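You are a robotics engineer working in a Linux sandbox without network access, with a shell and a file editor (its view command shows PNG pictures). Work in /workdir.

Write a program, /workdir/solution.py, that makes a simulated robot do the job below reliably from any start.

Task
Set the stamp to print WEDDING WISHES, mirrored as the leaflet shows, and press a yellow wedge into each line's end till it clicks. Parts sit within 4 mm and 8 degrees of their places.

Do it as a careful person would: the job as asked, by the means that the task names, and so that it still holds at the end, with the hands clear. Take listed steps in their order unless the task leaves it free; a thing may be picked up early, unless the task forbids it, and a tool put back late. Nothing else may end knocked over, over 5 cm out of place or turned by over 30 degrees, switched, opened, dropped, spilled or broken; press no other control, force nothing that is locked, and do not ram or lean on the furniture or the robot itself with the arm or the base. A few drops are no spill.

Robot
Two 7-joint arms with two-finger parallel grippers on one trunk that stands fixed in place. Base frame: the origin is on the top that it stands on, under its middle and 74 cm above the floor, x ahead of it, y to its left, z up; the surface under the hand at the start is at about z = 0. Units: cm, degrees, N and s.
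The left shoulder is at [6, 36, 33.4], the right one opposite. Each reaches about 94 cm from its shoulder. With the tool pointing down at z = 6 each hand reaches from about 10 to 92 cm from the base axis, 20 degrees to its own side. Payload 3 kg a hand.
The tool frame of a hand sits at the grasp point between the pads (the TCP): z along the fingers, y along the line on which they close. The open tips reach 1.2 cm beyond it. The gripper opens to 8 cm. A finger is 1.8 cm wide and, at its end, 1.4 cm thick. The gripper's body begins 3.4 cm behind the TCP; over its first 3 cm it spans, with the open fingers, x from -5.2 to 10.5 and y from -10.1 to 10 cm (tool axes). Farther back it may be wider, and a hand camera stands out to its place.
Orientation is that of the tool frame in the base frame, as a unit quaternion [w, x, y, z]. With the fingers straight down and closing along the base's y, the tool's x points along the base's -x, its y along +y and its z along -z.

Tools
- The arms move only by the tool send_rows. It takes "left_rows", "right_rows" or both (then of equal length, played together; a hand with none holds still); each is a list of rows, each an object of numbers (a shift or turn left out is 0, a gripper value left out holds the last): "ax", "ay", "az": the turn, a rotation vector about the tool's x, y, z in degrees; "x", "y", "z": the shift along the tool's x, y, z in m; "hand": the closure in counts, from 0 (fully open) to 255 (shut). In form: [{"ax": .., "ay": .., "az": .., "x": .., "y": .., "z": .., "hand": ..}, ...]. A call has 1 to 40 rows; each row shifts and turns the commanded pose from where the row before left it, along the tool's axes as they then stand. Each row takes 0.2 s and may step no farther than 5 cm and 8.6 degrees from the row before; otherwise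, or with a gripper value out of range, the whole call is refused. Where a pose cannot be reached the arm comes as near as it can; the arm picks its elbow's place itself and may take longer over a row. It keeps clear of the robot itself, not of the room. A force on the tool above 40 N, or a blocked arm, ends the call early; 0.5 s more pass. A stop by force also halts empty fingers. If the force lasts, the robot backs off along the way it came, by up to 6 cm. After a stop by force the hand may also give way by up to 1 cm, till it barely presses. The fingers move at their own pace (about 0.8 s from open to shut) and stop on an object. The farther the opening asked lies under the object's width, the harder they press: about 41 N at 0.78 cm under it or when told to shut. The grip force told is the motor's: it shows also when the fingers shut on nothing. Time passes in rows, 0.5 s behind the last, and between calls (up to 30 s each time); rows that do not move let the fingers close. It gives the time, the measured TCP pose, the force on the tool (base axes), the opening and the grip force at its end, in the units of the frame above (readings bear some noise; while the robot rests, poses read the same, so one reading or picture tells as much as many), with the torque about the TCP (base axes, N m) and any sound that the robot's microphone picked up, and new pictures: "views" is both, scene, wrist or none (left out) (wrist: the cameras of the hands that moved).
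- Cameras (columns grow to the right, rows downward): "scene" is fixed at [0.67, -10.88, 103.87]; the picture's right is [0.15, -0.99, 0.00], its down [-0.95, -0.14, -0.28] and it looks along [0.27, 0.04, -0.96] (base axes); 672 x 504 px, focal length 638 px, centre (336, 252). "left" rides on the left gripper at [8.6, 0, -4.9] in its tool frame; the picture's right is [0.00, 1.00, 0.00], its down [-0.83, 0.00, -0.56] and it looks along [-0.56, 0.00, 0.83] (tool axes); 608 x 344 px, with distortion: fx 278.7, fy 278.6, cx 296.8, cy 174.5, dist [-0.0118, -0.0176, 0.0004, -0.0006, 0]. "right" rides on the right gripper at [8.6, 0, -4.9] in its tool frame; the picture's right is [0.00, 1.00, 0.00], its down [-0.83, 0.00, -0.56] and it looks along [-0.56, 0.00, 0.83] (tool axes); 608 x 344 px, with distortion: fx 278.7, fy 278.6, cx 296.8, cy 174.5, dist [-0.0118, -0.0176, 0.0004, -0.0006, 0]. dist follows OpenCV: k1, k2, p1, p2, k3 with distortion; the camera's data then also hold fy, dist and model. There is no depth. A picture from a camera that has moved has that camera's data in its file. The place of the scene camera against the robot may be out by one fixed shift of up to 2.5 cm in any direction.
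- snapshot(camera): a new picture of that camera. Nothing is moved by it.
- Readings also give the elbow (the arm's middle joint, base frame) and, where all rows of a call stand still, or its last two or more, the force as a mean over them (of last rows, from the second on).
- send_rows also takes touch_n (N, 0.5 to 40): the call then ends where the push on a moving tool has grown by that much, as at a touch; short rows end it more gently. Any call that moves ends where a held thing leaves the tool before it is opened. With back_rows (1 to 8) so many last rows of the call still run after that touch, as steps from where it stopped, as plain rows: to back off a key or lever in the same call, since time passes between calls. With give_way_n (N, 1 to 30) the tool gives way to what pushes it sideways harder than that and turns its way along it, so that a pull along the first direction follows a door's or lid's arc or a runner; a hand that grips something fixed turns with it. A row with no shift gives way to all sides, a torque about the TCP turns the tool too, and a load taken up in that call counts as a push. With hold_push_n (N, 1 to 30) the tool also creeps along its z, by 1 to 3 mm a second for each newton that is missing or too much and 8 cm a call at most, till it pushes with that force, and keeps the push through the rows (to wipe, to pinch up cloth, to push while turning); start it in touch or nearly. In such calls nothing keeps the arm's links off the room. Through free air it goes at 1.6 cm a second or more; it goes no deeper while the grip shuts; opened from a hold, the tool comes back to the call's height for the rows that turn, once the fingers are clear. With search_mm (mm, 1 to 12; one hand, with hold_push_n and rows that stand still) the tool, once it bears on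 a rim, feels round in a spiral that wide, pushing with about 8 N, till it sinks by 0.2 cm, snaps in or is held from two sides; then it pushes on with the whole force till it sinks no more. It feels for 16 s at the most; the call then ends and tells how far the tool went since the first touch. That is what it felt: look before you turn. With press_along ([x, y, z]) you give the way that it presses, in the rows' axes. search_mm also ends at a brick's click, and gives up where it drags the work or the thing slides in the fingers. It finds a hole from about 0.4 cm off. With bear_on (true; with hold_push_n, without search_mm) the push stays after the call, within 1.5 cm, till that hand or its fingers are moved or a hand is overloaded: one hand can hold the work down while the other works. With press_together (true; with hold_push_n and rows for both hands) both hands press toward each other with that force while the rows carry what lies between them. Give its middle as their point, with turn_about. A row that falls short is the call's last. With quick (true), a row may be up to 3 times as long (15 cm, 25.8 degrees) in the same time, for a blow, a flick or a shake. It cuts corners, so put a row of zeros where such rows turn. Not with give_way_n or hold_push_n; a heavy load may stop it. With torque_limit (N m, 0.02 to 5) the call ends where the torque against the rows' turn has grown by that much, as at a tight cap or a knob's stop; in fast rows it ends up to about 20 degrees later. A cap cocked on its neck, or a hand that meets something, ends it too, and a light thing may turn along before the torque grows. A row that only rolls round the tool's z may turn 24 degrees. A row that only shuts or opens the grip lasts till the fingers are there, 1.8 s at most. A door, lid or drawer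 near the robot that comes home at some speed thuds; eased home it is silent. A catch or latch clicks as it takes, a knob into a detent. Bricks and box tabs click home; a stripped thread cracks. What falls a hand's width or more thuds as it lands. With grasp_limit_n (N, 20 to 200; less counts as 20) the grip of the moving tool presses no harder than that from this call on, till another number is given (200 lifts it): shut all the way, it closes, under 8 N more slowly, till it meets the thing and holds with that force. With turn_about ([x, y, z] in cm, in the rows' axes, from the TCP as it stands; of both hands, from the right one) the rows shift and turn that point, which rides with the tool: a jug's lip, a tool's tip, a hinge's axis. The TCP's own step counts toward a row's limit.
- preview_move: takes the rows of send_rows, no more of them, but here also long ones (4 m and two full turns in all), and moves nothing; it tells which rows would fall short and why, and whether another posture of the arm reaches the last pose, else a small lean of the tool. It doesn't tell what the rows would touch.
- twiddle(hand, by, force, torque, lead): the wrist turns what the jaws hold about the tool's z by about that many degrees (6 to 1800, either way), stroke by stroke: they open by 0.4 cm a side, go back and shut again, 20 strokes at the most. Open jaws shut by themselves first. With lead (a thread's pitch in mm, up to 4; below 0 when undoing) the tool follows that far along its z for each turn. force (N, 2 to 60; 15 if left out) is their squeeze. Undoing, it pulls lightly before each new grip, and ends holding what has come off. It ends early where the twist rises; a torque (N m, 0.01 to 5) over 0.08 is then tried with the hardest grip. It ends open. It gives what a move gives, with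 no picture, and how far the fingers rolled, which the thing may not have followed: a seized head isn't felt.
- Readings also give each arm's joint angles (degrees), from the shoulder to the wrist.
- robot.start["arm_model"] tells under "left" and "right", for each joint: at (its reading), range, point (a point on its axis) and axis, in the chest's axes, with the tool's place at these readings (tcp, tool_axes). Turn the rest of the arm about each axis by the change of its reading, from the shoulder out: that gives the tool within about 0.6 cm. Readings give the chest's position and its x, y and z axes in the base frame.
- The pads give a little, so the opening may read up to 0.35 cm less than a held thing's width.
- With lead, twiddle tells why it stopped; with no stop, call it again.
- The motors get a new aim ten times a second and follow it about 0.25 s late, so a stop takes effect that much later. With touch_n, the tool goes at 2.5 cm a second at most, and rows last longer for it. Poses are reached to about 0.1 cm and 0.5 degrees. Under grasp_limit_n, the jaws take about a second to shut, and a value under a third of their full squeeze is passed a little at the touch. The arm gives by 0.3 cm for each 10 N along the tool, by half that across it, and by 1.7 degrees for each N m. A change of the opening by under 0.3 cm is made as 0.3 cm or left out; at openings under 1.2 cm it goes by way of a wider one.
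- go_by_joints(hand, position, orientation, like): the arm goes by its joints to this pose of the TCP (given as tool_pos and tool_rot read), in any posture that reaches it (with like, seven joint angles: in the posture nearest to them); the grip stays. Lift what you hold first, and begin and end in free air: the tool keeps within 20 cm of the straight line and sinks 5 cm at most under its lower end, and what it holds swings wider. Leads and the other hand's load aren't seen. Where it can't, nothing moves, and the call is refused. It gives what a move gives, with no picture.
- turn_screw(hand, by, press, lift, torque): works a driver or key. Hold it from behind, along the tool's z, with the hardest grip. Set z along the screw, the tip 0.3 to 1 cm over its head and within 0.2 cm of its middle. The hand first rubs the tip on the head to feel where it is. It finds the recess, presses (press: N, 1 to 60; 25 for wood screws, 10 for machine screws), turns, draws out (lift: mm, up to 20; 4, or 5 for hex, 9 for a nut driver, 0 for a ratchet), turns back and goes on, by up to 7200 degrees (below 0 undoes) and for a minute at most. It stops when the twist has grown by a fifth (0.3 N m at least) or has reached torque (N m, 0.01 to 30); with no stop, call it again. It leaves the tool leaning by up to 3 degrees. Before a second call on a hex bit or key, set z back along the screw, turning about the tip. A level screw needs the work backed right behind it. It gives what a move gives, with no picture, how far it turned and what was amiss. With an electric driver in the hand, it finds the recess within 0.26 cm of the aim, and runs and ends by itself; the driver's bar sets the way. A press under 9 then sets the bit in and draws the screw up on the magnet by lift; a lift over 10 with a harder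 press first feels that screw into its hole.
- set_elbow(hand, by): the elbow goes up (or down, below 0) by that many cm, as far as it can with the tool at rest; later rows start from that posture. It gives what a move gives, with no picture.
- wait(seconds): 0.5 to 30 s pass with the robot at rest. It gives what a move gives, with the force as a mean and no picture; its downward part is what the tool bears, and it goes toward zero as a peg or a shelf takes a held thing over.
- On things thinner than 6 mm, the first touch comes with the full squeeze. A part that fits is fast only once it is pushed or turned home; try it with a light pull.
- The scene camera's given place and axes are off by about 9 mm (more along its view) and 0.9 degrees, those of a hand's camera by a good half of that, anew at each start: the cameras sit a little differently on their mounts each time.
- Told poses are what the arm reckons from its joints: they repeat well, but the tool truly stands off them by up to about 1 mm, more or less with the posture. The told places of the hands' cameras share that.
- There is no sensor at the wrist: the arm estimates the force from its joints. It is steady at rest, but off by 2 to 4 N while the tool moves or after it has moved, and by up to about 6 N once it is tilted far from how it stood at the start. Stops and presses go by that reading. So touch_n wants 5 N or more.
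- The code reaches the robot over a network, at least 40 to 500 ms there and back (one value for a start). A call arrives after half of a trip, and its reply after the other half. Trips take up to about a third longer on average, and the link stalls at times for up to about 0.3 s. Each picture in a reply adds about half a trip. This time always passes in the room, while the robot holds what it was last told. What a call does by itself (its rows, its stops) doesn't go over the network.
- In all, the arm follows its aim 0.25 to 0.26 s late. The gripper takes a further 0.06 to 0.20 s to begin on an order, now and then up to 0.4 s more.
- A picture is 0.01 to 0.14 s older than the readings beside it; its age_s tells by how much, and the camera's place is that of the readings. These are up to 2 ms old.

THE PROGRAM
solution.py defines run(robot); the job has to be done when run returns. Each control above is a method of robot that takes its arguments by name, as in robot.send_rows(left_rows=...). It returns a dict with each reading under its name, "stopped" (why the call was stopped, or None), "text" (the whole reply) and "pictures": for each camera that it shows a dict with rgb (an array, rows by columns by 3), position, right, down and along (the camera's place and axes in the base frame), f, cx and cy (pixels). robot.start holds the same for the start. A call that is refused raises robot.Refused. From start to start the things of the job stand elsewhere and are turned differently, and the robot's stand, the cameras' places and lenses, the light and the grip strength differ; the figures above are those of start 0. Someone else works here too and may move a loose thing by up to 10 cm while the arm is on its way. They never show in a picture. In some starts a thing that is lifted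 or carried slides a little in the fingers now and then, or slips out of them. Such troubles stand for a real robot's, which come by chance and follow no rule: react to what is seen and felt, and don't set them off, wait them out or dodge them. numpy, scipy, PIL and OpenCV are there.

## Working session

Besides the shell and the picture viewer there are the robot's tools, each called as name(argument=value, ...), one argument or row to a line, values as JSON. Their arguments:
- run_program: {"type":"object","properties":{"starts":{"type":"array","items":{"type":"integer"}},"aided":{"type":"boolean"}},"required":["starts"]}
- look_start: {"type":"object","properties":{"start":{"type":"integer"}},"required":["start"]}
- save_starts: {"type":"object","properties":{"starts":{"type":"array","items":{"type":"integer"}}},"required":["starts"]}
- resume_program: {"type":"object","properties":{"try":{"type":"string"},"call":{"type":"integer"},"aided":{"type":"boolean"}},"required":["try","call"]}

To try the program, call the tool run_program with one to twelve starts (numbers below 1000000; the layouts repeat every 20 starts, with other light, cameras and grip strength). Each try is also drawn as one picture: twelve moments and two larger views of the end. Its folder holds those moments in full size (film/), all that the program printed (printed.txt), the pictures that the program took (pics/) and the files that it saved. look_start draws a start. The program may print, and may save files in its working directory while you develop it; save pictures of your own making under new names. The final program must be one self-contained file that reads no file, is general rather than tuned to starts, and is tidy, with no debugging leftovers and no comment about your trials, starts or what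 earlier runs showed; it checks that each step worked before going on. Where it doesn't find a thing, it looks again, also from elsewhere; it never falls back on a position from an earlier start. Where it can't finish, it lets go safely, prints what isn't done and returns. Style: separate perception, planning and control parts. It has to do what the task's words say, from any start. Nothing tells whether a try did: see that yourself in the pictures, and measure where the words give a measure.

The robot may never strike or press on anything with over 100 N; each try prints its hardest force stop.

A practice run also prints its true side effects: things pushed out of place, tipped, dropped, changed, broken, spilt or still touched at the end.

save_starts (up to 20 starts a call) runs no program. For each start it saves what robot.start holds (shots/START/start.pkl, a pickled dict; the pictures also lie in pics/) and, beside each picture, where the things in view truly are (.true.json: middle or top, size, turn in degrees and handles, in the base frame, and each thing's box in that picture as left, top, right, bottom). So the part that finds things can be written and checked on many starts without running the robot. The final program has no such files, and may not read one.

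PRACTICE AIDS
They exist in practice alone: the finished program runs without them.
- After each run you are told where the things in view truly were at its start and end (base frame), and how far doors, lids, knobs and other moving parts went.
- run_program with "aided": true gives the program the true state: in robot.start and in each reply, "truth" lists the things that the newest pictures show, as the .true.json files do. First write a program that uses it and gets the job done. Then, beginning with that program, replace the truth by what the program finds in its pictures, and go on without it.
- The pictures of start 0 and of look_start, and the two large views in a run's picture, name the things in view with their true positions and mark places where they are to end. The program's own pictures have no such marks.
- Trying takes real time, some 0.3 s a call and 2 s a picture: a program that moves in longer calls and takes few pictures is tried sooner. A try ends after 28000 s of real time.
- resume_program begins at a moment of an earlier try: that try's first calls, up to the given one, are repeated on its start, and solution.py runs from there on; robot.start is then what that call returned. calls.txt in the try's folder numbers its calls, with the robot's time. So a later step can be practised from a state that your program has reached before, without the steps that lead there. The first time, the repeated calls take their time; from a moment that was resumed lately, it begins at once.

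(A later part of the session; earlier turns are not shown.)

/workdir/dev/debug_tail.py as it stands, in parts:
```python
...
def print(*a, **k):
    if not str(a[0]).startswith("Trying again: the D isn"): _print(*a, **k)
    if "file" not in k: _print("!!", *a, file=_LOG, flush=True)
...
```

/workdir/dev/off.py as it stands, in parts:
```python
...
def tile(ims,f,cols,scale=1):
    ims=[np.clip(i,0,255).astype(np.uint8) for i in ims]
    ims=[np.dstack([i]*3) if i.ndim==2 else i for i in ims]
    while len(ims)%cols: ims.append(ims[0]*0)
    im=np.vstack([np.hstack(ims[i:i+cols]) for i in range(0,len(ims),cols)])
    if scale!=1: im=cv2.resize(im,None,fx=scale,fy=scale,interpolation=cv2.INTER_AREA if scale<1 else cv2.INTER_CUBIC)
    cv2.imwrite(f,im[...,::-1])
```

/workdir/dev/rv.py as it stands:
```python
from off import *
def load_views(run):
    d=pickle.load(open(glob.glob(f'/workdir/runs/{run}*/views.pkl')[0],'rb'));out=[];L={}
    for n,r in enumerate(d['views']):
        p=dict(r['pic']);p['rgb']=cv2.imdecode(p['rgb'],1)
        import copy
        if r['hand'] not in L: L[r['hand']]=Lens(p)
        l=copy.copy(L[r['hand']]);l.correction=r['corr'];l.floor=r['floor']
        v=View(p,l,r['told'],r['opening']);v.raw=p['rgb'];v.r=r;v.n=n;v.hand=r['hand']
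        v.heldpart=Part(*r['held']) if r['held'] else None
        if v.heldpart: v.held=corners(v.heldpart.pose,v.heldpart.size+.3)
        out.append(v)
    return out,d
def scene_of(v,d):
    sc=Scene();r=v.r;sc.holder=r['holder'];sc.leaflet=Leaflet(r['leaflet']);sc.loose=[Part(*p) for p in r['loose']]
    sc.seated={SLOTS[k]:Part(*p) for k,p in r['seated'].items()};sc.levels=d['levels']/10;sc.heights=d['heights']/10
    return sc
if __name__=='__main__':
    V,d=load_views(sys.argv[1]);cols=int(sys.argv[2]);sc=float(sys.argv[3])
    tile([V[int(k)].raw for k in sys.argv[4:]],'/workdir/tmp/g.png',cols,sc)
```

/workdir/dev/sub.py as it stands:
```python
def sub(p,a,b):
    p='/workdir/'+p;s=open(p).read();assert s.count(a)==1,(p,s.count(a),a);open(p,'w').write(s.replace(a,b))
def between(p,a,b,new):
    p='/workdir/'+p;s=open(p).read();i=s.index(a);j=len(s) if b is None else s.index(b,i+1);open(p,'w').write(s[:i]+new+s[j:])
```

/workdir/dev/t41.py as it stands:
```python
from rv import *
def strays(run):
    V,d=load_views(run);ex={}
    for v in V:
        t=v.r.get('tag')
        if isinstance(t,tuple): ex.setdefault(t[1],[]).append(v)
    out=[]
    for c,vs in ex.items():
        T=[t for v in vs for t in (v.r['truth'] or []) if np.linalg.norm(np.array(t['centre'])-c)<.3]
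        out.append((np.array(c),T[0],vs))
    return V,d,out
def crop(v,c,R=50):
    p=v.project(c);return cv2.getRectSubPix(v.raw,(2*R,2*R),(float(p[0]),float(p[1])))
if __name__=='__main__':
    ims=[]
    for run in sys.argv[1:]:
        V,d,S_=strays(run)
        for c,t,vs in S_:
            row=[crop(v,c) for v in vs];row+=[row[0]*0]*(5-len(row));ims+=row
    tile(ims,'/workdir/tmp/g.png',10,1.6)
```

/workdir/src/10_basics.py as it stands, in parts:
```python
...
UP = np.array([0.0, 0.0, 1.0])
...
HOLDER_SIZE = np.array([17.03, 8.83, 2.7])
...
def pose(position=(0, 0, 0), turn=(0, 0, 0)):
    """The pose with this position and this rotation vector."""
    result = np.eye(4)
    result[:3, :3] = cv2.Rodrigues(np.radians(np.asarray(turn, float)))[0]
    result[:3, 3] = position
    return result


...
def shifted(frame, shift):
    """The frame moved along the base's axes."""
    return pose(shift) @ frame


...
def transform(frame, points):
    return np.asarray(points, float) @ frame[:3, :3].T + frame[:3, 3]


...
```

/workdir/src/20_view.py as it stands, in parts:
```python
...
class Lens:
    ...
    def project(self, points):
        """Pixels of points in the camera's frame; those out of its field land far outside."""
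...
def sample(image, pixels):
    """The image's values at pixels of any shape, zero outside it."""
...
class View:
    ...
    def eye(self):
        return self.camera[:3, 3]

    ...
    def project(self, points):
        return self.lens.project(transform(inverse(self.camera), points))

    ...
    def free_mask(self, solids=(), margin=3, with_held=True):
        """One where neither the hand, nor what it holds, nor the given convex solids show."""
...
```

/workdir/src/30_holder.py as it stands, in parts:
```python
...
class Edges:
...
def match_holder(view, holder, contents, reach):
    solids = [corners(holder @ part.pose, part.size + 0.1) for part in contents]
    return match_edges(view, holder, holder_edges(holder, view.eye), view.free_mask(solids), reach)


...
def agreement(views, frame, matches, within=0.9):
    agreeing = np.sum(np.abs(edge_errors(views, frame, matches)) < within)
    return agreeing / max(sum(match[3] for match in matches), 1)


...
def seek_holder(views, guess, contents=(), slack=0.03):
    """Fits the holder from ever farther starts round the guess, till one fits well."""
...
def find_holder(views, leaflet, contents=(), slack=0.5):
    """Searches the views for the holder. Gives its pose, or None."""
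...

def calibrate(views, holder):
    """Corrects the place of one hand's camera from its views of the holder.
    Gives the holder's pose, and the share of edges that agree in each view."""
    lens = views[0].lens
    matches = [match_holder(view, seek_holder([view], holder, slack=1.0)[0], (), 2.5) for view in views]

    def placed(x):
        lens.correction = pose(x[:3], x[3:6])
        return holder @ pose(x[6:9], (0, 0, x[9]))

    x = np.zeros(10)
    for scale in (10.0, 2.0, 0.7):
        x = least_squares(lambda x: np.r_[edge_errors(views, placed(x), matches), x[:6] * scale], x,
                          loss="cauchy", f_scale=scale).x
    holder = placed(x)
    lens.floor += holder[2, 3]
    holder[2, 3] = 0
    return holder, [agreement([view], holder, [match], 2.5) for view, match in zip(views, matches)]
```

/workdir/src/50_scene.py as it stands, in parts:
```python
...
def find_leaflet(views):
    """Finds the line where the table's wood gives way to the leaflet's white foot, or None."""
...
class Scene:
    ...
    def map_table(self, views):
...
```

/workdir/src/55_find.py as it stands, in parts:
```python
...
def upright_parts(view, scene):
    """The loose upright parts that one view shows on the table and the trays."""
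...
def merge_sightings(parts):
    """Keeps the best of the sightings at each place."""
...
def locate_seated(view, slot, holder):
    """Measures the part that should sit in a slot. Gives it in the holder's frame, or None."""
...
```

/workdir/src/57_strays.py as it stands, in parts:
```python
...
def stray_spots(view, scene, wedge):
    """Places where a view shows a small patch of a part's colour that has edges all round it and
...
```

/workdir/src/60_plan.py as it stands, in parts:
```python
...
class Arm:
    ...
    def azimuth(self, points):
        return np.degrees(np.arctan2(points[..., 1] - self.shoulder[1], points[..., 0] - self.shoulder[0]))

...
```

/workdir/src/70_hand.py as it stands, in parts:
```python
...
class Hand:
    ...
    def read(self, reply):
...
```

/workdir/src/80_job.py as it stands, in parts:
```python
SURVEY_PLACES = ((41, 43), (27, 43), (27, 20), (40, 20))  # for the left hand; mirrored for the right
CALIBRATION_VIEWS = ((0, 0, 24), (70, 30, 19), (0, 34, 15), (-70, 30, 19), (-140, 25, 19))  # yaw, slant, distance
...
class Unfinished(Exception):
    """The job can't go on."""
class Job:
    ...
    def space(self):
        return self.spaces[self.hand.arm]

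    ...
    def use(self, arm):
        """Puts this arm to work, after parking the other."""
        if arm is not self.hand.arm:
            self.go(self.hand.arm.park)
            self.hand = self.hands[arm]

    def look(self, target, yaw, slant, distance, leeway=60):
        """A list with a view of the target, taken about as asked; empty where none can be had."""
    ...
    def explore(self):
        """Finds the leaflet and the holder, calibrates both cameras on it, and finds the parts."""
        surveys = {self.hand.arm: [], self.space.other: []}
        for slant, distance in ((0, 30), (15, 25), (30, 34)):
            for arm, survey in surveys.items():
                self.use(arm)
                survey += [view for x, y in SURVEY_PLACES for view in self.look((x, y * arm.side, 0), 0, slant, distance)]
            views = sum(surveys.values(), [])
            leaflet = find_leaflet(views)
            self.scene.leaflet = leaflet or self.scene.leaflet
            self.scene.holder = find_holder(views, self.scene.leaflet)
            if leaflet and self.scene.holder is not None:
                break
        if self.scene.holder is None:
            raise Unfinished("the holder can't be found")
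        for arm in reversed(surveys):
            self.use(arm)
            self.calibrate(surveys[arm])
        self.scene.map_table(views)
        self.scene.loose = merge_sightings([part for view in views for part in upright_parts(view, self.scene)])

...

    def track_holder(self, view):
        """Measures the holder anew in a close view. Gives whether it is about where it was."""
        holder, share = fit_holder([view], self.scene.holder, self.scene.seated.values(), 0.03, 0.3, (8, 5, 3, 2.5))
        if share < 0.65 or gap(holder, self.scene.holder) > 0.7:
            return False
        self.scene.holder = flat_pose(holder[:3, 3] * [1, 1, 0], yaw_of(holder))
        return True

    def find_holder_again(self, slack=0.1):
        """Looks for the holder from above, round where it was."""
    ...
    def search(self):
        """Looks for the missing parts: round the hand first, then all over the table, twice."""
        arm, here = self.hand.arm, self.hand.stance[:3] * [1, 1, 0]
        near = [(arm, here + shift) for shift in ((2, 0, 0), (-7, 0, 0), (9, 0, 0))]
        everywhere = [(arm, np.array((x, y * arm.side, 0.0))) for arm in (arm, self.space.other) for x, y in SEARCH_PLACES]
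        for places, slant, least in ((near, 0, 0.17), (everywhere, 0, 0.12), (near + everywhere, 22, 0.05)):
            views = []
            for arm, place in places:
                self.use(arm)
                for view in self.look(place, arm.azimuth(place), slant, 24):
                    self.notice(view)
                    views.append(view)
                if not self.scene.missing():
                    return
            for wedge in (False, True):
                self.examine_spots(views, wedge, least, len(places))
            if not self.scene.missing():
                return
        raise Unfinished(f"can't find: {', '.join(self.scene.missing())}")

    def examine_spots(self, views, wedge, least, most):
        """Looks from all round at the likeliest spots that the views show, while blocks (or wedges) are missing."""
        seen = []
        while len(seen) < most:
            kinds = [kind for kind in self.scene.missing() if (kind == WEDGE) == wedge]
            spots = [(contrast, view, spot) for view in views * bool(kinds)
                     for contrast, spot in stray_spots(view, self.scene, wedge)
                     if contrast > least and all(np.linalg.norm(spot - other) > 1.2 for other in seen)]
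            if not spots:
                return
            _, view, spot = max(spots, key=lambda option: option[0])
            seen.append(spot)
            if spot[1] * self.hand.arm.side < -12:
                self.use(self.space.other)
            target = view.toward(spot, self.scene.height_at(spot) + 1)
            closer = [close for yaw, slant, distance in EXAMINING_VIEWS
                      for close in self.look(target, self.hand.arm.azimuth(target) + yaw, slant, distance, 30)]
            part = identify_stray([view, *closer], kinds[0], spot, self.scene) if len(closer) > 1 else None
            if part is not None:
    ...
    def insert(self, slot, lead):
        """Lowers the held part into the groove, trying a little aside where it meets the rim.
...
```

```bash
cd /workdir && python3 - <<'EOF'
import sys;sys.path.insert(0,'dev')
from sub import *
between('src/30_holder.py','def calibrate(views','    def placed','''def calibrate(views, holder):
    """Corrects the place of one hand's camera from its views of the holder, and gives the holder's
    pose. Where the views disagree, as when the holder was moved meanwhile, it gives None."""
    lens = views[0].lens
    matches = [match_holder(view, seek_holder([view], holder, slack=1.0)[0], (), 2.5) for view in views]

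''')
s=open('src/30_holder.py').read();a=s.index('    holder = placed(x)\n')
open('src/30_holder.py','w').write(s[:a]+'''    holder = placed(x)
    if abs(holder[2, 3]) > 0.8 or any(agreement([view], holder, [match], 2.5) < 0.6 for view, match in zip(views, matches)):
        lens.correction = np.eye(4)
        return None
    lens.floor = holder[2, 3]
    return shifted(holder, -lens.floor * UP)


''')
p='src/80_job.py'
between(p,'        surveys = {self.hand.arm','    def track_holder','''        views = []
        for slant, distance in ((0, 30), (15, 25), (30, 34)):
            for arm in (self.hand.arm, self.space.other):
                self.use(arm)
                views += [view for x, y in SURVEY_PLACES for view in self.look((x, y * arm.side, 0), 0, slant, distance)]
            leaflet = find_leaflet(views)
            self.scene.leaflet = leaflet or self.scene.leaflet
            self.scene.holder = find_holder(views, self.scene.leaflet)
            if leaflet and self.scene.holder is not None:
                break
        if self.scene.holder is None:
            raise Unfinished("the holder can't be found")
        for arm in (self.hand.arm, self.space.other):
            self.use(arm)
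            self.calibrate()
        self.scene.map_table(views)
        self.scene.loose = merge_sightings([part for view in views for part in upright_parts(view, self.scene)])

    def calibrate(self):
        arm = self.hand.arm
        for turn in (0, 0, 25, -25, 50):
            top = transform(self.scene.holder, HOLDER_SIZE * UP)
            views = [view for yaw, slant, distance in CALIBRATION_VIEWS
                     for view in self.look(top, arm.azimuth(top) + yaw * arm.side + turn, slant, distance)]
            holder = calibrate(views, self.scene.holder) if len(views) >= 4 else None
            if holder is not None:
                self.scene.holder, self.hand.aim = holder, shifted(self.hand.aim, -self.hand.lens.floor * UP)
                return
            self.find_holder_again(0.5)
        raise Unfinished(f"the {arm.name} camera can't be calibrated")

''')
EOF
grep -v "^      #\|^    view" runs/019_start227/log.txt | cut -c1-150 | sed -n 6,30p; cd dev; python3 - <<'EOF'
from t41 import *
V,d=load_views('019_start227');c=np.array([19.6,38.8,.9]);ims=[]
for v in V:
    p=v.project(c)
    if sample(v.free_mask(margin=20),p[None])[0]>.99:
        sc=scene_of(v,d);sp=[round(float(s),2) for s,q in stray_spots(v,sc,False) if np.linalg.norm(v.project(q)-p)<20];print(v.n,sp,round(np.linalg.norm(v.eye-c)),end='; ');ims.append(crop(v,c))
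tile(ims[:30],'/workdir/tmp/g.png',10,1.5)
EOF
```

```text
  = merge_sightings (D[35.29, -38.37, 1.5] turn[-0.0, -0.0, -92.9] s0.99, S[28.28, -38.17, 1.5] turn[0.0, 0.0, 97.2] s0.99, W[51.19, -32.17, 1.1] turn
> search 
> examine_spots  (view18, view19, view20) False 0.17
> examine_spots  (view18, view19, view20) True 0.17
> examine_spots  (view21, view22, view23, view24, view25, view26, view27, view28, view29, view30, view31, view32) False 0.12
  = identify_stray (view28, view33, view34, view35, view36, view37) None [1.5s]
  = identify_stray (view24, view39, view40, view41, view42, view43) None [1.5s]
  = identify_stray (view30, view44, view45, view46, view47, view48) None [1.4s]
  = identify_stray (view24, view50, view51, view52, view53, view54) None [1.6s]
  = identify_stray (view31, view55, view56) None [0.7s]
  = identify_stray (view24, view57, view58, view59, view60, view61) None [1.3s]
  = identify_stray (view31, view62, view63, view64, view65, view66) None [1.4s]
  = identify_stray (view24, view67, view68, view69, view70, view71) None [1.3s]
> examine_spots  (view21, view22, view23, view24, view25, view26, view27, view28, view29, view30, view31, view32) True 0.12
> examine_spots  (view72, view73, view74, view75, view76, view77, view78, view79, view80, view81, view82, view83, view84) False 0.05
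  = identify_stray (view76, view85, view86, view87, view88, view89) None [1.2s]
  = identify_stray (view81, view90, view91, view92, view93, view94) None [1.3s]
  = identify_stray (view77, view95, view96, view97, view98, view99) None [1.3s]
  = identify_stray (view77, view100, view101, view102, view103, view104) None [1.4s]
  = identify_stray (view82, view105, view106, view107, view108, view109) None [1.2s]
  = identify_stray (view76, view110, view111, view112, view113, view114) None [1.2s]
  = identify_stray (view80, view115, view116, view117, view118, view119) None [1.3s]
  = identify_stray (view80, view121, view122, view123, view124, view125) None [1.4s]
  = identify_stray (view83, view126, view127, view128, view129, view130) None [1.5s]
  = identify_stray (view76, view131, view132, view133, view134, view135) None [1.4s]
5 [0.17] 30; 6 [0.24] 35; 29 [0.25] 27; 32 [0.17] 25; 38 [0.15] 17; 49 [0.2] 18; 84 [0.15] 26; 120 [0.16] 17; 
```

View /workdir/tmp/g.png

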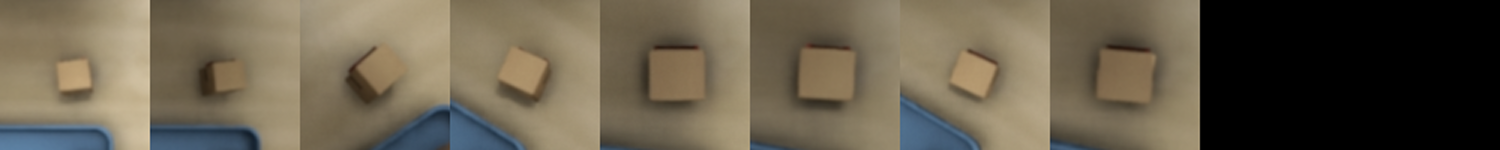

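```bash
cd /workdir && grep -v "^      #\|^    view\|track_holder\|> insert\|= insert\|locate_held\|locate_seated\|> seat\|= seat\|= take\|= choose\|examine_spots\|search" runs/019_start221/log.txt | cut -c1-190 | sed 's/turn\[[^]]*\]//; s/(view[0-9, view]*)//' | sed -n '/DROP/,$p' | tail -52
```

```text
  = identify_stray  N[28.05, -5.93, 1.41]  s0.75 [1.3s]
> take  left N[28.05, -5.93, 1.41]  s0.75 [28.05, -5.93, 1.59, -179.56, 0.0] > [28.0, -6.0, 1.73, -180.0, 0.0] seats=False
  = locate_loose view71 N[28.04, -5.89, 1.41]  s1.00 [0.0s]
> set_down  [28.0, -6.0, 1.73, -180.0, 0.0]
  = identify_stray  N[28.04, -5.9, 1.42]  s0.74 [1.4s]
> take  left N[28.04, -5.9, 1.42]  s0.74 [28.04, -5.9, 1.6, -178.72, 0.0] > [28.0, -6.0, 1.73, -180.0, 0.0] seats=False
  = locate_loose view80 N[28.02, -5.88, 1.42]  s1.00 [0.0s]
> set_down  [28.0, -6.0, 1.73, -180.0, 0.0]
  = identify_stray  N[28.02, -5.91, 1.43]  s0.74 [1.3s]
> take  left N[28.02, -5.91, 1.43]  s0.74 [28.02, -5.91, 1.61, 0.55, 0.0] > [28.0, -6.0, 1.73, 0.0, 0.0] seats=False
  = locate_loose view89 N[28.09, -5.9, 1.43]  s0.87 [0.0s]
> set_down  [28.0, -6.0, 1.73, 0.0, 0.0]
  = identify_stray  N[27.86, -6.04, 1.44]  s0.71 [1.4s]
> take  left N[27.86, -6.04, 1.44]  s0.71 [27.86, -6.04, 1.63, -0.14, 0.0] > [28.0, -6.0, 1.74, 0.0, 0.0] seats=False
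  = locate_loose view98 N[27.96, -6.04, 1.44]  s1.00 [0.0s]
> set_down  [28.0, -6.0, 1.74, 0.0, 0.0]
  = identify_stray  N[27.91, -5.94, 1.42]  s0.79 [1.5s]
> take  left N[27.91, -5.94, 1.42]  s0.79 [27.91, -5.94, 1.6, -179.91, 0.0] > [28.0, -6.0, 1.73, -180.0, 0.0] seats=False
  = locate_loose view107 N[27.91, -5.89, 1.42]  s1.00 [0.0s]
> set_down  [28.0, -6.0, 1.73, -180.0, 0.0]
  = identify_stray  N[28.02, -5.94, 1.43]  s0.80 [1.4s]
> take  left N[28.02, -5.94, 1.43]  s0.80 [28.02, -5.94, 1.62, -180.05, 0.0] > [28.0, -6.0, 1.74, -180.0, 0.0] seats=False
  = locate_loose view116 N[28.03, -5.9, 1.43]  s1.00 [0.0s]
> set_down  [28.0, -6.0, 1.74, -180.0, 0.0]
  = identify_stray  N[27.99, -5.95, 1.43]  s0.81 [1.3s]
> take  left N[27.99, -5.95, 1.43]  s0.81 [27.99, -5.95, 1.61, 0.24, 0.0] > [28.0, -6.0, 1.74, 0.0, 0.0] seats=False
  = locate_loose view125 N[28.09, -5.93, 1.43]  s1.00 [0.0s]
> set_down  [28.0, -6.0, 1.74, 0.0, 0.0]
  = identify_stray  N[27.8, -5.98, 1.42]  s0.76 [1.4s]
> take  left N[27.8, -5.98, 1.42]  s0.76 [27.8, -5.98, 1.61, -0.3, 0.0] > [28.0, -6.0, 1.74, 0.0, 0.0] seats=False
  = locate_loose view134 N[27.9, -6.0, 1.42]  s1.00 [0.0s]
> set_down  [28.0, -6.0, 1.74, 0.0, 0.0]
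  = identify_stray  N[27.87, -5.99, 1.44]  s0.74 [1.4s]
> take  left N[27.87, -5.99, 1.44]  s0.74 [27.87, -5.99, 1.62, -179.84, 0.0] > [28.0, -6.0, 1.74, -180.0, 0.0] seats=False
  = locate_loose view143 N[27.9, -5.99, 1.44]  s1.00 [0.0s]
> set_down  [28.0, -6.0, 1.74, -180.0, 0.0]
  = identify_stray  N[26.77, -5.85, 1.1]  s0.62 [1.4s]
> take  left N[26.77, -5.85, 1.1]  s0.62 [26.77, -5.85, 1.75, -177.24, 0.0] > [28.0, -6.0, 1.75, -180.0, 0.0] seats=False
  = locate_loose view152 N[26.74, -5.85, 1.1]  s0.86 [0.0s]
> set_down  [28.0, -6.0, 1.75, -180.0, 0.0]
> take  left N[28.03, -6.02, 1.1]  s0.00 [28.03, -6.57, 3.0, -89.89, 45.0] > [19.0, -3.0, 2.39, -150.0, -25.0] seats=False
  = locate_loose view153 N[27.99, -5.93, 1.1]  s1.00 [0.0s]
> set_down  [19.0, -3.0, 2.39, -150.0, -25.0]
  = identify_stray  N[18.07, -3.46, 0.88]  s0.87 [0.9s]
> take  left N[18.07, -3.46, 0.88]  s0.87 [18.07, -3.46, 2.0, -236.86, -25.0] > [19.0, -3.0, 2.02, -150.0, -25.0] seats=False
  = locate_loose view160 N[18.05, -3.36, 0.88]  s0.77 [0.0s]
> set_down  [19.0, -3.0, 2.02, -150.0, -25.0]
> take  left N[18.99, -3.04, 0.9]  s0.00 [19.27, -3.52, 2.02, -239.81, -25.0] > [31.0, -15.0, 2.24, -180.0, 45.0] seats=False
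  = locate_loose view161 N[19.13, -2.92, 0.9]  s0.86 [0.0s]
> set_down  [31.0, -15.0, 2.24, -180.0, 45.0]
!! Stopping: the N couldn't be seated
!! seated 5 views 162 real 1641s
```

```bash
cd /workdir/dev; python3 - <<'EOF'
from t41 import *
ims=[]
for run,c in (('019_start222',(31.3,.3,5.1)),('019_start228',(37.6,-15.8,5.1))):
    V,d=load_views(run);c=np.array(c);row=[]
    for v in V:
        if any(np.linalg.norm(np.array(t['centre'])-c)<.2 for t in v.r['truth']):
            sc=scene_of(v,d);hid=[s.kind for s in sc.seated if not locate_seated(v,s,sc.holder)]
            if len(row)<8: print(run,v.n,v.eye.round(0),hid,len(sc.seated));row.append(crop(v,c,70))
    ims+=row
tile(ims,'/workdir/tmp/g.png',8,1.35)
EOF
cd ..; for s in 222 223 225 228; do echo == $s; grep "DROP\|identify_stray\|^!!\|> take\|> search" runs/019_start$s/log.txt | sed 's/turn\[[^]]*\]//; s/(view[0-9, view]*)//' | awk '/DROP/{printf "\n%s %s %s:",$1,$2,$3} /identify/{printf ($3=="None")?" x":" ID"} /> take/{printf (/seats=True/)?" seat":" shift"} /> search/{printf " ?"} /^!!/{printf " !"}'; echo; done
```

```text
019_start222 164 [34. -1. 24.] ['D', 'D'] 12
019_start222 165 [25. -1. 24.] ['D', 'D'] 12
019_start222 166 [41. -1. 24.] ['D', 'D', 'E'] 12
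019_start222 167 [38.  5. 24.] ['E', 'D', 'D'] 12
019_start222 168 [22.  5. 24.] ['W', 'E', 'D', 'D', 'W', 'I', 'S'] 12
019_start222 169 [22. 25. 24.] ['W', 'E', 'D', 'D', 'I', 'N', 'G', 'W', 'I', 'S', 'H', 'E'] 12
019_start222 170 [38. 25. 24.] ['W', 'E', 'D', 'D', 'I', 'W', 'I', 'S', 'H', 'E'] 12
019_start222 171 [42. 45. 24.] ['W', 'E', 'D', 'D', 'I', 'N', 'G', 'W', 'I', 'S', 'H', 'E'] 12
019_start228 294 [ 39. -16.  24.] ['W', 'I'] 10
019_start228 295 [ 30. -16.  24.] ['D', 'D', 'I', 'N', 'W', 'I'] 10
019_start228 296 [ 43. -18.  24.] ['W', 'I'] 10
019_start228 297 [38. -5. 24.] ['W', 'I'] 10
019_start228 298 [22. -5. 24.] ['W', 'W', 'I'] 10
019_start228 299 [ 22. -25.  24.] ['W', 'E', 'D', 'D', 'I', 'N', 'G', 'W', 'I', 'S'] 10
019_start228 300 [ 38. -25.  24.] ['W', 'I'] 10
019_start228 301 [ 42. -45.  24.] ['W', 'E', 'D', 'D', 'I', 'N', 'G', 'W', 'I', 'S'] 10
== 222
 seat seat seat shift
DROP D h: ? ID shift ? ID shift shift ? seat seat seat shift seat shift
DROP W t: ? ID shift ? ID shift shift ? seat shift seat shift seat shift
DROP H h: ? x x x x x x ID shift ? seat shift seat shift
DROP S h: ? x x x x x x x x x x x x x x x x x x ! !
== 223
 shift seat shift
DROP E t: ? ID shift seat shift
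DROP D h: ? shift seat shift ! ? shift shift seat shift ! ? ID shift seat seat shift seat shift seat shift seat shift
DROP S t: ? ID shift seat seat shift shift ? shift seat shift shift ? ID shift shift ? seat seat shift
DROP wedge t: ? ID shift ? x x ID shift shift ? ID seat !
== 225
 shift
DROP W t: ? ID seat shift
DROP E t: ? seat shift
DROP D t: ? ID shift seat shift shift ? seat shift seat seat shift seat shift shift ? seat shift seat shift
DROP S h: ? ID shift ? ID seat seat seat shift ? ID shift ? ID shift ? ID shift ? seat seat shift
DROP wedge h: ? x ID shift ! shift shift ? ID seat !
== 228
 shift seat seat seat shift seat shift seat shift
DROP N h: ? x x x x x x x x x x x x x x x ID shift seat shift seat shift
DROP W h: ? ID shift ? x ID shift ? x x x x x x x x x x x x x x x ID shift shift shift ? shift seat shift seat shift
DROP S t: ? shift seat shift
DROP H h: ? x x x x x x x x x x x x x x x x x x x x x x x x x ! !
```

View /workdir/tmp/g.png

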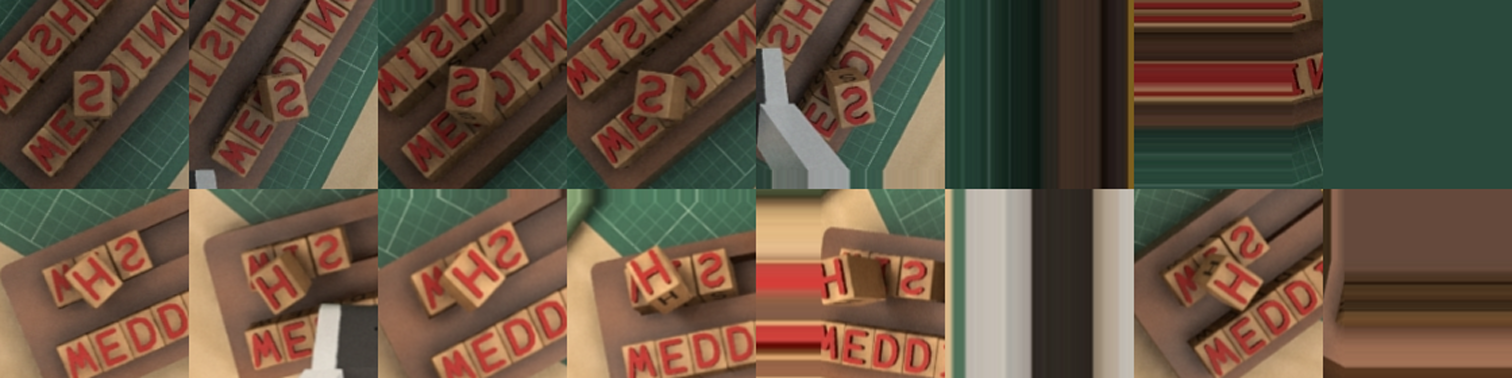

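```bash
cd /workdir; ls; wc -l src/*.py; ls dev runs | head -150
```

```text
dev
pics
runs
shots
solution.py
src
start0
tmp
  185 src/10_basics.py
  131 src/20_view.py
   47 src/25_fit.py
  156 src/30_holder.py
   17 src/35_font.py
  136 src/40_parts.py
   36 src/45_boxes.py
  128 src/50_scene.py
  111 src/55_find.py
  113 src/57_strays.py
  215 src/60_plan.py
  162 src/65_moves.py
  144 src/70_hand.py
  373 src/80_job.py
 1954 total
dev:
ba.py
build.sh
debug_tail.py
drop_tail.py
geo.py
grid.py
ins.py
layouts.py
lg.sh
lib0.py
lib1.py
mkdrop.sh
mont.py
off.py
resume.py
rv.py
sol_shelf.py
sub.py
t1.py
t10.py
t11.py
t12.py
t13.py
t14.py
t15.py
t16.py
t2.py
t20.py
t21.py
t3.py
t30.py
t31.py
t32.py
t33.py
t34.py
t35.py
t36.py
t37.py
t38.py
t4.py
t40.py
t41.py
t42.py
t43.py
t44.py
t45.py
t5.py
t6.py
t7.py
t8.py
t9.py
truth.py

runs:
002_start1
003_start1
004_start4
005_start4
006_start4
007_start4
008_start4
009_start13
009_start15
009_start17
009_start19
009_start22
009_start26
009_start28
009_start34
009_start38
009_start43
009_start5
009_start7
010_start13
010_start19
010_start38
010_start4
011_start4
012_start19
012_start4
012_start5
012_start9
013_start9
014_start9
015_start100
015_start101
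015_start102
015_start103
015_start104
015_start105
015_start106
015_start108
015_start110
015_start119
016_start108
017_start207
017_start211
017_start212
017_start213
017_start214
017_start216
018_start109
018_start111
018_start112
018_start113
018_start114
018_start115
018_start116
018_start117
018_start118
018_start120
018_start121
018_start126
019_start116
019_start117
019_start213
019_start221
019_start222
019_start223
019_start224
019_start225
019_start227
019_start228
```

```bash
cd /workdir; cat src/80_job.py
```

```text
SURVEY_PLACES = ((41, 43), (27, 43), (27, 20), (40, 20))  # for the left hand; mirrored for the right
CALIBRATION_VIEWS = ((0, 0, 24), (70, 30, 19), (0, 34, 15), (-70, 30, 19), (-140, 25, 19))  # yaw, slant, distance
SEARCH_PLACES = ((38, 5), (22, 5), (22, 25), (38, 25), (42, 45), (24, 47))
EXAMINING_VIEWS = ((0, 0, 17), (-90, 42, 14), (0, 42, 14), (90, 42, 14), (180, 42, 14))
HOVER = 0.3  # a part is lined up with the groove this far above its rim
GROOVE_DEPTH = HOLDER_SIZE[2] - GROOVE_FLOOR
RETRY_OFFSETS = ((0, 0), (0, 0.07), (0, -0.07), (0.08, 0), (0.08, 0.14), (0.08, -0.14), (-0.12, 0),
                 (-0.12, 0.08), (-0.12, -0.08), (0.18, 0.04), (0.18, -0.04))  # along the line, and aside
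RELEASE_OPENING = 2.7
PRESS_LIMIT = 28
MOVES_PER_SLOT = 16


class Unfinished(Exception):
    """The job can't go on."""


class Job:
    def __init__(self, robot):
        self.scene = Scene()
        left, right = Arm("left"), Arm("right")
        self.hands = {arm: Hand(robot, arm) for arm in (right, left)}
        self.spaces = {arm: Space(self.scene, arm, other, other.park) for arm, other in ((right, left), (left, right))}
        self.planner = Planner(self.scene, list(self.spaces.values()))
        self.hand = self.hands[left]  # the one that is at work; the other is parked
        self.failed = []  # the stances at which moves were begun that didn't work

    # ---- Getting about ----

    @property
    def space(self):
        return self.spaces[self.hand.arm]

    def leave_start(self):
        """Draws both hands out from between the leaflet and the shelf, and parks one of them."""
        for hand in self.hands.values():
            x, y, z, yaw, pitch = hand.stance
            if x > 39:
                hand.travel([(back, y, min(z, 28), yaw, pitch) for back in (max(x - 4, 39), 39)])
        for self.hand, first in itertools.permutations(self.hands.values()):
            route = Space(self.scene, first.arm, self.hand.arm, self.hand.stance).route(first.stance, first.arm.park)
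            if route:
                return first.travel(route, opening=0)
        raise Unfinished("the arms are in each other's way")

    def go(self, stance, opening=None):
        route = self.space.route(self.hand.stance, stance)
        if route is None:
            raise Trouble(f"the {self.hand.name} hand has no free way")
        self.hand.travel(route, opening)

    def use(self, arm):
        """Puts this arm to work, after parking the other."""
        if arm is not self.hand.arm:
            self.go(self.hand.arm.park)
            self.hand = self.hands[arm]

    def look(self, target, yaw, slant, distance, leeway=60):
        """A list with a view of the target, taken about as asked; empty where none can be had."""
        stance = self.space.vantage(np.array(target, float), yaw, slant, distance, leeway)
        route = None if stance is None else self.space.route(self.hand.stance, stance)
        if route is None or not self.hand.can_travel(route):
            return []
        self.hand.travel(route, opening=0 if self.hand.held is None else None)
        return [self.hand.view()]

    # ---- Learning the scene ----

    def explore(self):
        """Finds the leaflet and the holder, calibrates both cameras on it, and finds the parts."""
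        views = []
        for slant, distance in ((0, 30), (15, 25), (30, 34)):
            for arm in (self.hand.arm, self.space.other):
                self.use(arm)
                views += [view for x, y in SURVEY_PLACES for view in self.look((x, y * arm.side, 0), 0, slant, distance)]
            leaflet = find_leaflet(views)
            self.scene.leaflet = leaflet or self.scene.leaflet
            self.scene.holder = find_holder(views, self.scene.leaflet)
            if leaflet and self.scene.holder is not None:
                break
        if self.scene.holder is None:
            raise Unfinished("the holder can't be found")
        for arm in (self.hand.arm, self.space.other):
            self.use(arm)
            self.calibrate()
        self.scene.map_table(views)
        self.scene.loose = merge_sightings([part for view in views for part in upright_parts(view, self.scene)])

    def calibrate(self):
        arm = self.hand.arm
        for turn in (0, 0, 25, -25, 50):
            top = transform(self.scene.holder, HOLDER_SIZE * UP)
            views = [view for yaw, slant, distance in CALIBRATION_VIEWS
                     for view in self.look(top, arm.azimuth(top) + yaw * arm.side + turn, slant, distance)]
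            holder = calibrate(views, self.scene.holder) if len(views) >= 4 else None
            if holder is not None:
                self.scene.holder, self.hand.aim = holder, shifted(self.hand.aim, -self.hand.lens.floor * UP)
                return
            self.find_holder_again(0.5)
        raise Unfinished(f"the {arm.name} camera can't be calibrated")

    def track_holder(self, view):
        """Measures the holder anew in a close view. Gives whether it is about where it was."""
        holder, share = fit_holder([view], self.scene.holder, self.scene.seated.values(), 0.03, 0.3, (8, 5, 3, 2.5))
        if share < 0.65 or gap(holder, self.scene.holder) > 0.7:
            return False
        self.scene.holder = flat_pose(holder[:3, 3] * [1, 1, 0], yaw_of(holder))
        return True

    def find_holder_again(self, slack=0.1):
        """Looks for the holder from above, round where it was."""
        views, place = [], self.scene.holder[:3, 3]
        for shift in ((3, 0, 0), (-6, 0, 0), (10, 0, 0), (0, 12, 0), (0, -12, 0)):
            views += self.look(place + shift, 0, 0, 28)
            holder = find_holder(views, self.scene.leaflet, self.scene.seated.values(), slack) if views else None
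            if holder is not None:
                self.scene.holder = holder
                return
        raise Unfinished("the holder can't be found")

    def notice(self, view):
        """Adds the upright letters that a view shows, where they aren't known yet. Wedges are left
        out, since it takes views from all round to tell which way up one of them stands."""
        for part in upright_parts(view, self.scene):
            known = any(other.kind == part.kind and gap(other.pose, part.pose) < 1 for other in self.scene.loose)
            if not known and part.kind != WEDGE:
                self.scene.add(part)

    def search(self):
        """Looks for the missing parts: round the hand first, then all over the table, twice."""
        arm, here = self.hand.arm, self.hand.stance[:3] * [1, 1, 0]
        near = [(arm, here + shift) for shift in ((2, 0, 0), (-7, 0, 0), (9, 0, 0))]
        everywhere = [(arm, np.array((x, y * arm.side, 0.0))) for arm in (arm, self.space.other) for x, y in SEARCH_PLACES]
        for places, slant, least in ((near, 0, 0.17), (everywhere, 0, 0.12), (near + everywhere, 22, 0.05)):
            views = []
            for arm, place in places:
                self.use(arm)
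                for view in self.look(place, arm.azimuth(place), slant, 24):
                    self.notice(view)
                    views.append(view)
                if not self.scene.missing():
                    return
            for wedge in (False, True):
                self.examine_spots(views, wedge, least, len(places))
            if not self.scene.missing():
                return
        raise Unfinished(f"can't find: {', '.join(self.scene.missing())}")

    def examine_spots(self, views, wedge, least, most):
        """Looks from all round at the likeliest spots that the views show, while blocks (or wedges) are missing."""
        seen = []
        while len(seen) < most:
            kinds = [kind for kind in self.scene.missing() if (kind == WEDGE) == wedge]
            spots = [(contrast, view, spot) for view in views * bool(kinds)
                     for contrast, spot in stray_spots(view, self.scene, wedge)
                     if contrast > least and all(np.linalg.norm(spot - other) > 1.2 for other in seen)]
            if not spots:
                return
            _, view, spot = max(spots, key=lambda option: option[0])
            seen.append(spot)
            if spot[1] * self.hand.arm.side < -12:
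                self.use(self.space.other)
            target = view.toward(spot, self.scene.height_at(spot) + 1)
            closer = [close for yaw, slant, distance in EXAMINING_VIEWS
                      for close in self.look(target, self.hand.arm.azimuth(target) + yaw, slant, distance, 30)]
            part = identify_stray([view, *closer], kinds[0], spot, self.scene) if len(closer) > 1 else None
            if part is not None:
                self.scene.loose.append(part)

    # ---- Moving one part ----

    def choose(self, slot):
        """The best move for this slot that has a free way, those that failed before last."""
        options = []
        for move in itertools.islice(self.planner.moves(slot), 12):
            hand, space = self.hands[move.space.arm], move.space
            over_take, over_put = space.above(move.take), space.above(move.put)
            there, on = space.route(hand.stance, over_take), space.route(over_take, over_put)
            if there and on:
                self.use(hand.arm)
                doubts = sum(effort(move.take, take) < 0.5 for take in self.failed)
                doubts += not hand.can_travel([*there, move.take, over_take, *on, move.put])
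                options.append((doubts, move))
                if not doubts:
                    break
        if not options:
            raise Unfinished(f"neither hand can bring the {slot.kind} to its place")
        return min(options, key=lambda option: option[0])[1]

    def take(self, move):
        """Looks at the part from close by, grips it as planned and lifts it."""
        hand, space, part = self.hand, self.space, move.part
        grip, opening = inverse(tool_poses(move.take)) @ part.pose, space.opening_for(move.take, part)
        least = min(space.spare(move.take, part, [part]), 0) - 0.15
        self.go(space.above(move.take), opening)
        view = hand.view()
        found = locate_loose(view, part, self.scene)
        if found is None:
            self.scene.loose.remove(part)
        else:
            part.pose = found.pose
        self.notice(view)
        if part not in self.scene.loose:
            raise Trouble(f"the {part.kind} isn't where it was")
        take = hand.arm.stance_of(part.pose @ inverse(grip))
        if space.spare(take, part, [part]) < least or space.reach(take)[0] < -0.4:
            raise Trouble(f"the {part.kind} can't be taken as planned")
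        hand.steer(tool_poses([*take[:2], take[2] + 2.6, *take[3:]]))
        if hand.sink(take[2]) > 0.35:
            raise Trouble(f"the fingers met something over the {part.kind}")
        hand.grip()
        if abs(hand.opening + 0.1 - width_of(move.held)) > (0.25 if part.upright else 0.55):
            hand.release(opening)
            raise Trouble(f"the fingers didn't close on the {part.kind}")
        self.scene.loose.remove(part)
        off = (inverse(hand.tool) @ part.pose - grip)[:3, 3] * [1, 0, 1]
        hand.held = move.held.carried_by(pose(off))
        hand.rise(space.above(take)[2])

    def set_down(self, put):
        """Lowers the held part onto the table at this stance, and lets it go. A part that
        topples from there counts as missing, till it has been seen again."""
        hand, over = self.hand, self.space.above(put)
        self.go(over)
        hand.steer(tool_poses([*put[:2], put[2] + 1.5, *put[3:]]))
        hand.sink(put[2] - 0.05)
        part = hand.held.carried_by(hand.tool)
        if tilt_of(part.pose) < 6:
            self.scene.add(Part(part.kind, settled(part.pose, part.size, self.scene.level_at(put[:3]))))
        hand.release(max(width_of(hand.held), hand.opening) + FINGER_PLAY)
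        hand.rise(over[2])

    def tool_for(self, slot, back=0.0, aside=0.0):
        """The tool's pose with the held part in its slot, or so far back along the line and aside."""
        return self.scene.holder @ slot.pose @ pose((-back, aside, 0)) @ inverse(self.hand.held.pose)

    def seat(self, slot):
        """Puts the held part into its slot, lets it go and checks that it sits there."""
        hand, clicks = self.hand, self.hand.clicks
        lead = self.planner.lead(slot)
        self.come_over(slot, lead)
        self.insert(slot, lead)
        if slot.kind == WEDGE:
            self.press(self.tool_for(slot)[2, 3])
        else:
            target = self.tool_for(slot, -self.planner.overrun(slot))
            hand.steer(shifted(target, UP * max(hand.tool[2, 3] + hand.push / 20 - target[2, 3], 0.15)), 0.25)
        hand.release(RELEASE_OPENING)
        hand.rise(self.space.above(hand.stance)[2])
        view = hand.view()
        self.scene.seated[slot] = slot
        self.track_holder(view)
        del self.scene.seated[slot]
        seated = locate_seated(view, slot, self.scene.holder)
        if slot.kind == WEDGE:
            if seated and hand.clicks == clicks:
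                self.press_with_tips(slot)
            seated = slot if hand.clicks > clicks else None
        if seated is None:
            raise Trouble(f"the {slot.kind} isn't home")
        self.scene.seated[slot] = seated

    def come_over(self, slot, lead):
        """Brings the held part over the groove, and measures there the holder and the part."""
        for _ in range(3):
            put = self.hand.arm.stance_of(self.tool_for(slot, lead))
            if self.space.reach(put)[0] < -1.0:
                raise Trouble(f"the place of the {slot.kind} is out of this hand's reach")
            self.go(self.space.above(put))
            view = self.hand.view()
            if self.track_holder(view):
                held = locate_held(view, self.hand.held)
                if held is None:
                    raise Trouble(f"the {slot.kind} has shifted in the fingers")
                self.hand.held = held
                return
            self.find_holder_again()
        raise Trouble("the holder doesn't show well")

    def insert(self, slot, lead):
        """Lowers the held part into the groove, trying a little aside where it meets the rim.
        A block goes in behind its place; a wedge moves up to its place first."""
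        hand, wedge = self.hand, slot.kind == WEDGE
        target, hover = self.tool_for(slot, lead), GROOVE_DEPTH + HOVER
        hand.steer(shifted(target, (BLOCK_SIZE[2] + 0.8) * UP))
        if hand.sink(target[2, 3] + hover) > 0.25:
            raise Trouble(f"the {slot.kind} met something over the groove")
        for forward, aside in RETRY_OFFSETS:
            for dither in (0, 0, 0.04, -0.04, 0.07):
                target = self.tool_for(slot, (0 if wedge else lead) - forward + dither, aside)
                hand.steer(shifted(target, hover * UP), 0.3)
                off = inverse(target) @ hand.tool
                if abs(off[1, 3]) < 0.035 and abs(yaw_of(off)) < 0.7 and abs(off[0, 3]) < (0.08 if wedge else 0.15):
                    break
            if hand.sink(target[2, 3] + 0.15) < 0.4:
                return
            hand.rise(target[2, 3] + hover)
        raise Trouble(f"the {slot.kind} doesn't go into the groove")

    def press(self, height):
        """Pushes down in small steps from this height on, till it clicks, and eases off again."""
        hand, clicks = self.hand, self.hand.clicks
        for depth in np.arange(0.2, 1.9, 0.2):
            hand.glide(shifted(hand.aim, UP * (height - depth - hand.aim[2, 3])), 0.2)
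            if hand.clicks > clicks or hand.push > PRESS_LIMIT:
                break
        hand.rise(hand.tool[2, 3])

    def press_with_tips(self, slot):
        """Presses the shut fingers' tips on a wedge that stands in its slot."""
        hand, top = self.hand, self.scene.holder @ slot.pose @ pose((-0.55, 0, WEDGE_SIZE[2] / 2))
        stance = np.array([*top[:2, 3], top[2, 3] + 1.2, hand.stance[3], 0])
        self.go(self.space.above(stance), opening=0)
        hand.steer(tool_poses(stance + [0, 0, 1.5, 0, 0]))
        if hand.sink(stance[2]) < 0.6:
            self.press(hand.tool[2, 3])
        hand.rise(self.space.above(stance)[2])

    # ---- The whole job ----

    def free_hand(self):
        """Raises the hand off the work, and sets down what it still holds."""
        hand, space = self.hand, self.space
        hand.rise(space.above(np.zeros(5))[2] + (hand.held is not None))
        if hand.held is not None:
            put = self.planner.resting_stance(space, hand.held, hand.stance[4], hand.stance)
            if put is None:
                raise Unfinished(f"there is no place to set the {hand.held.kind} down")
            self.set_down(put)

    def fill(self, slot):
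        """Moves parts till the right one sits in this slot."""
        for _ in range(MOVES_PER_SLOT):
            move = None
            try:
                self.free_hand()
                if self.scene.missing():
                    self.search()
                move = self.choose(slot)
                self.use(move.space.arm)
                self.take(move)
                if move.seats:
                    return self.seat(slot)
                self.set_down(move.put)
            except Trouble as trouble:
                print(f"Trying again: {trouble}")
                self.failed += [move.take] if move else []
        raise Unfinished(f"the {slot.kind} couldn't be seated")

    def withdraw(self):
        """Leaves both hands empty and parked."""
        for _ in range(3):
            try:
                self.free_hand()
                return self.go(self.hand.arm.park)
            except (Trouble, Unfinished) as trouble:
                print(f"While withdrawing: {trouble}")

    def run(self):
        try:
            self.leave_start()
            self.explore()
            for slot in SLOTS:
                self.fill(slot)
        except (Trouble, Unfinished) as reason:
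            print(f"Stopping: {reason}")
        self.withdraw()
        undone = [slot.kind for slot in SLOTS if slot not in self.scene.seated]
        print(f"Not seated: {', '.join(undone)}" if undone else "The stamp is set and locked.")


def run(robot):
    Job(robot).run()
```

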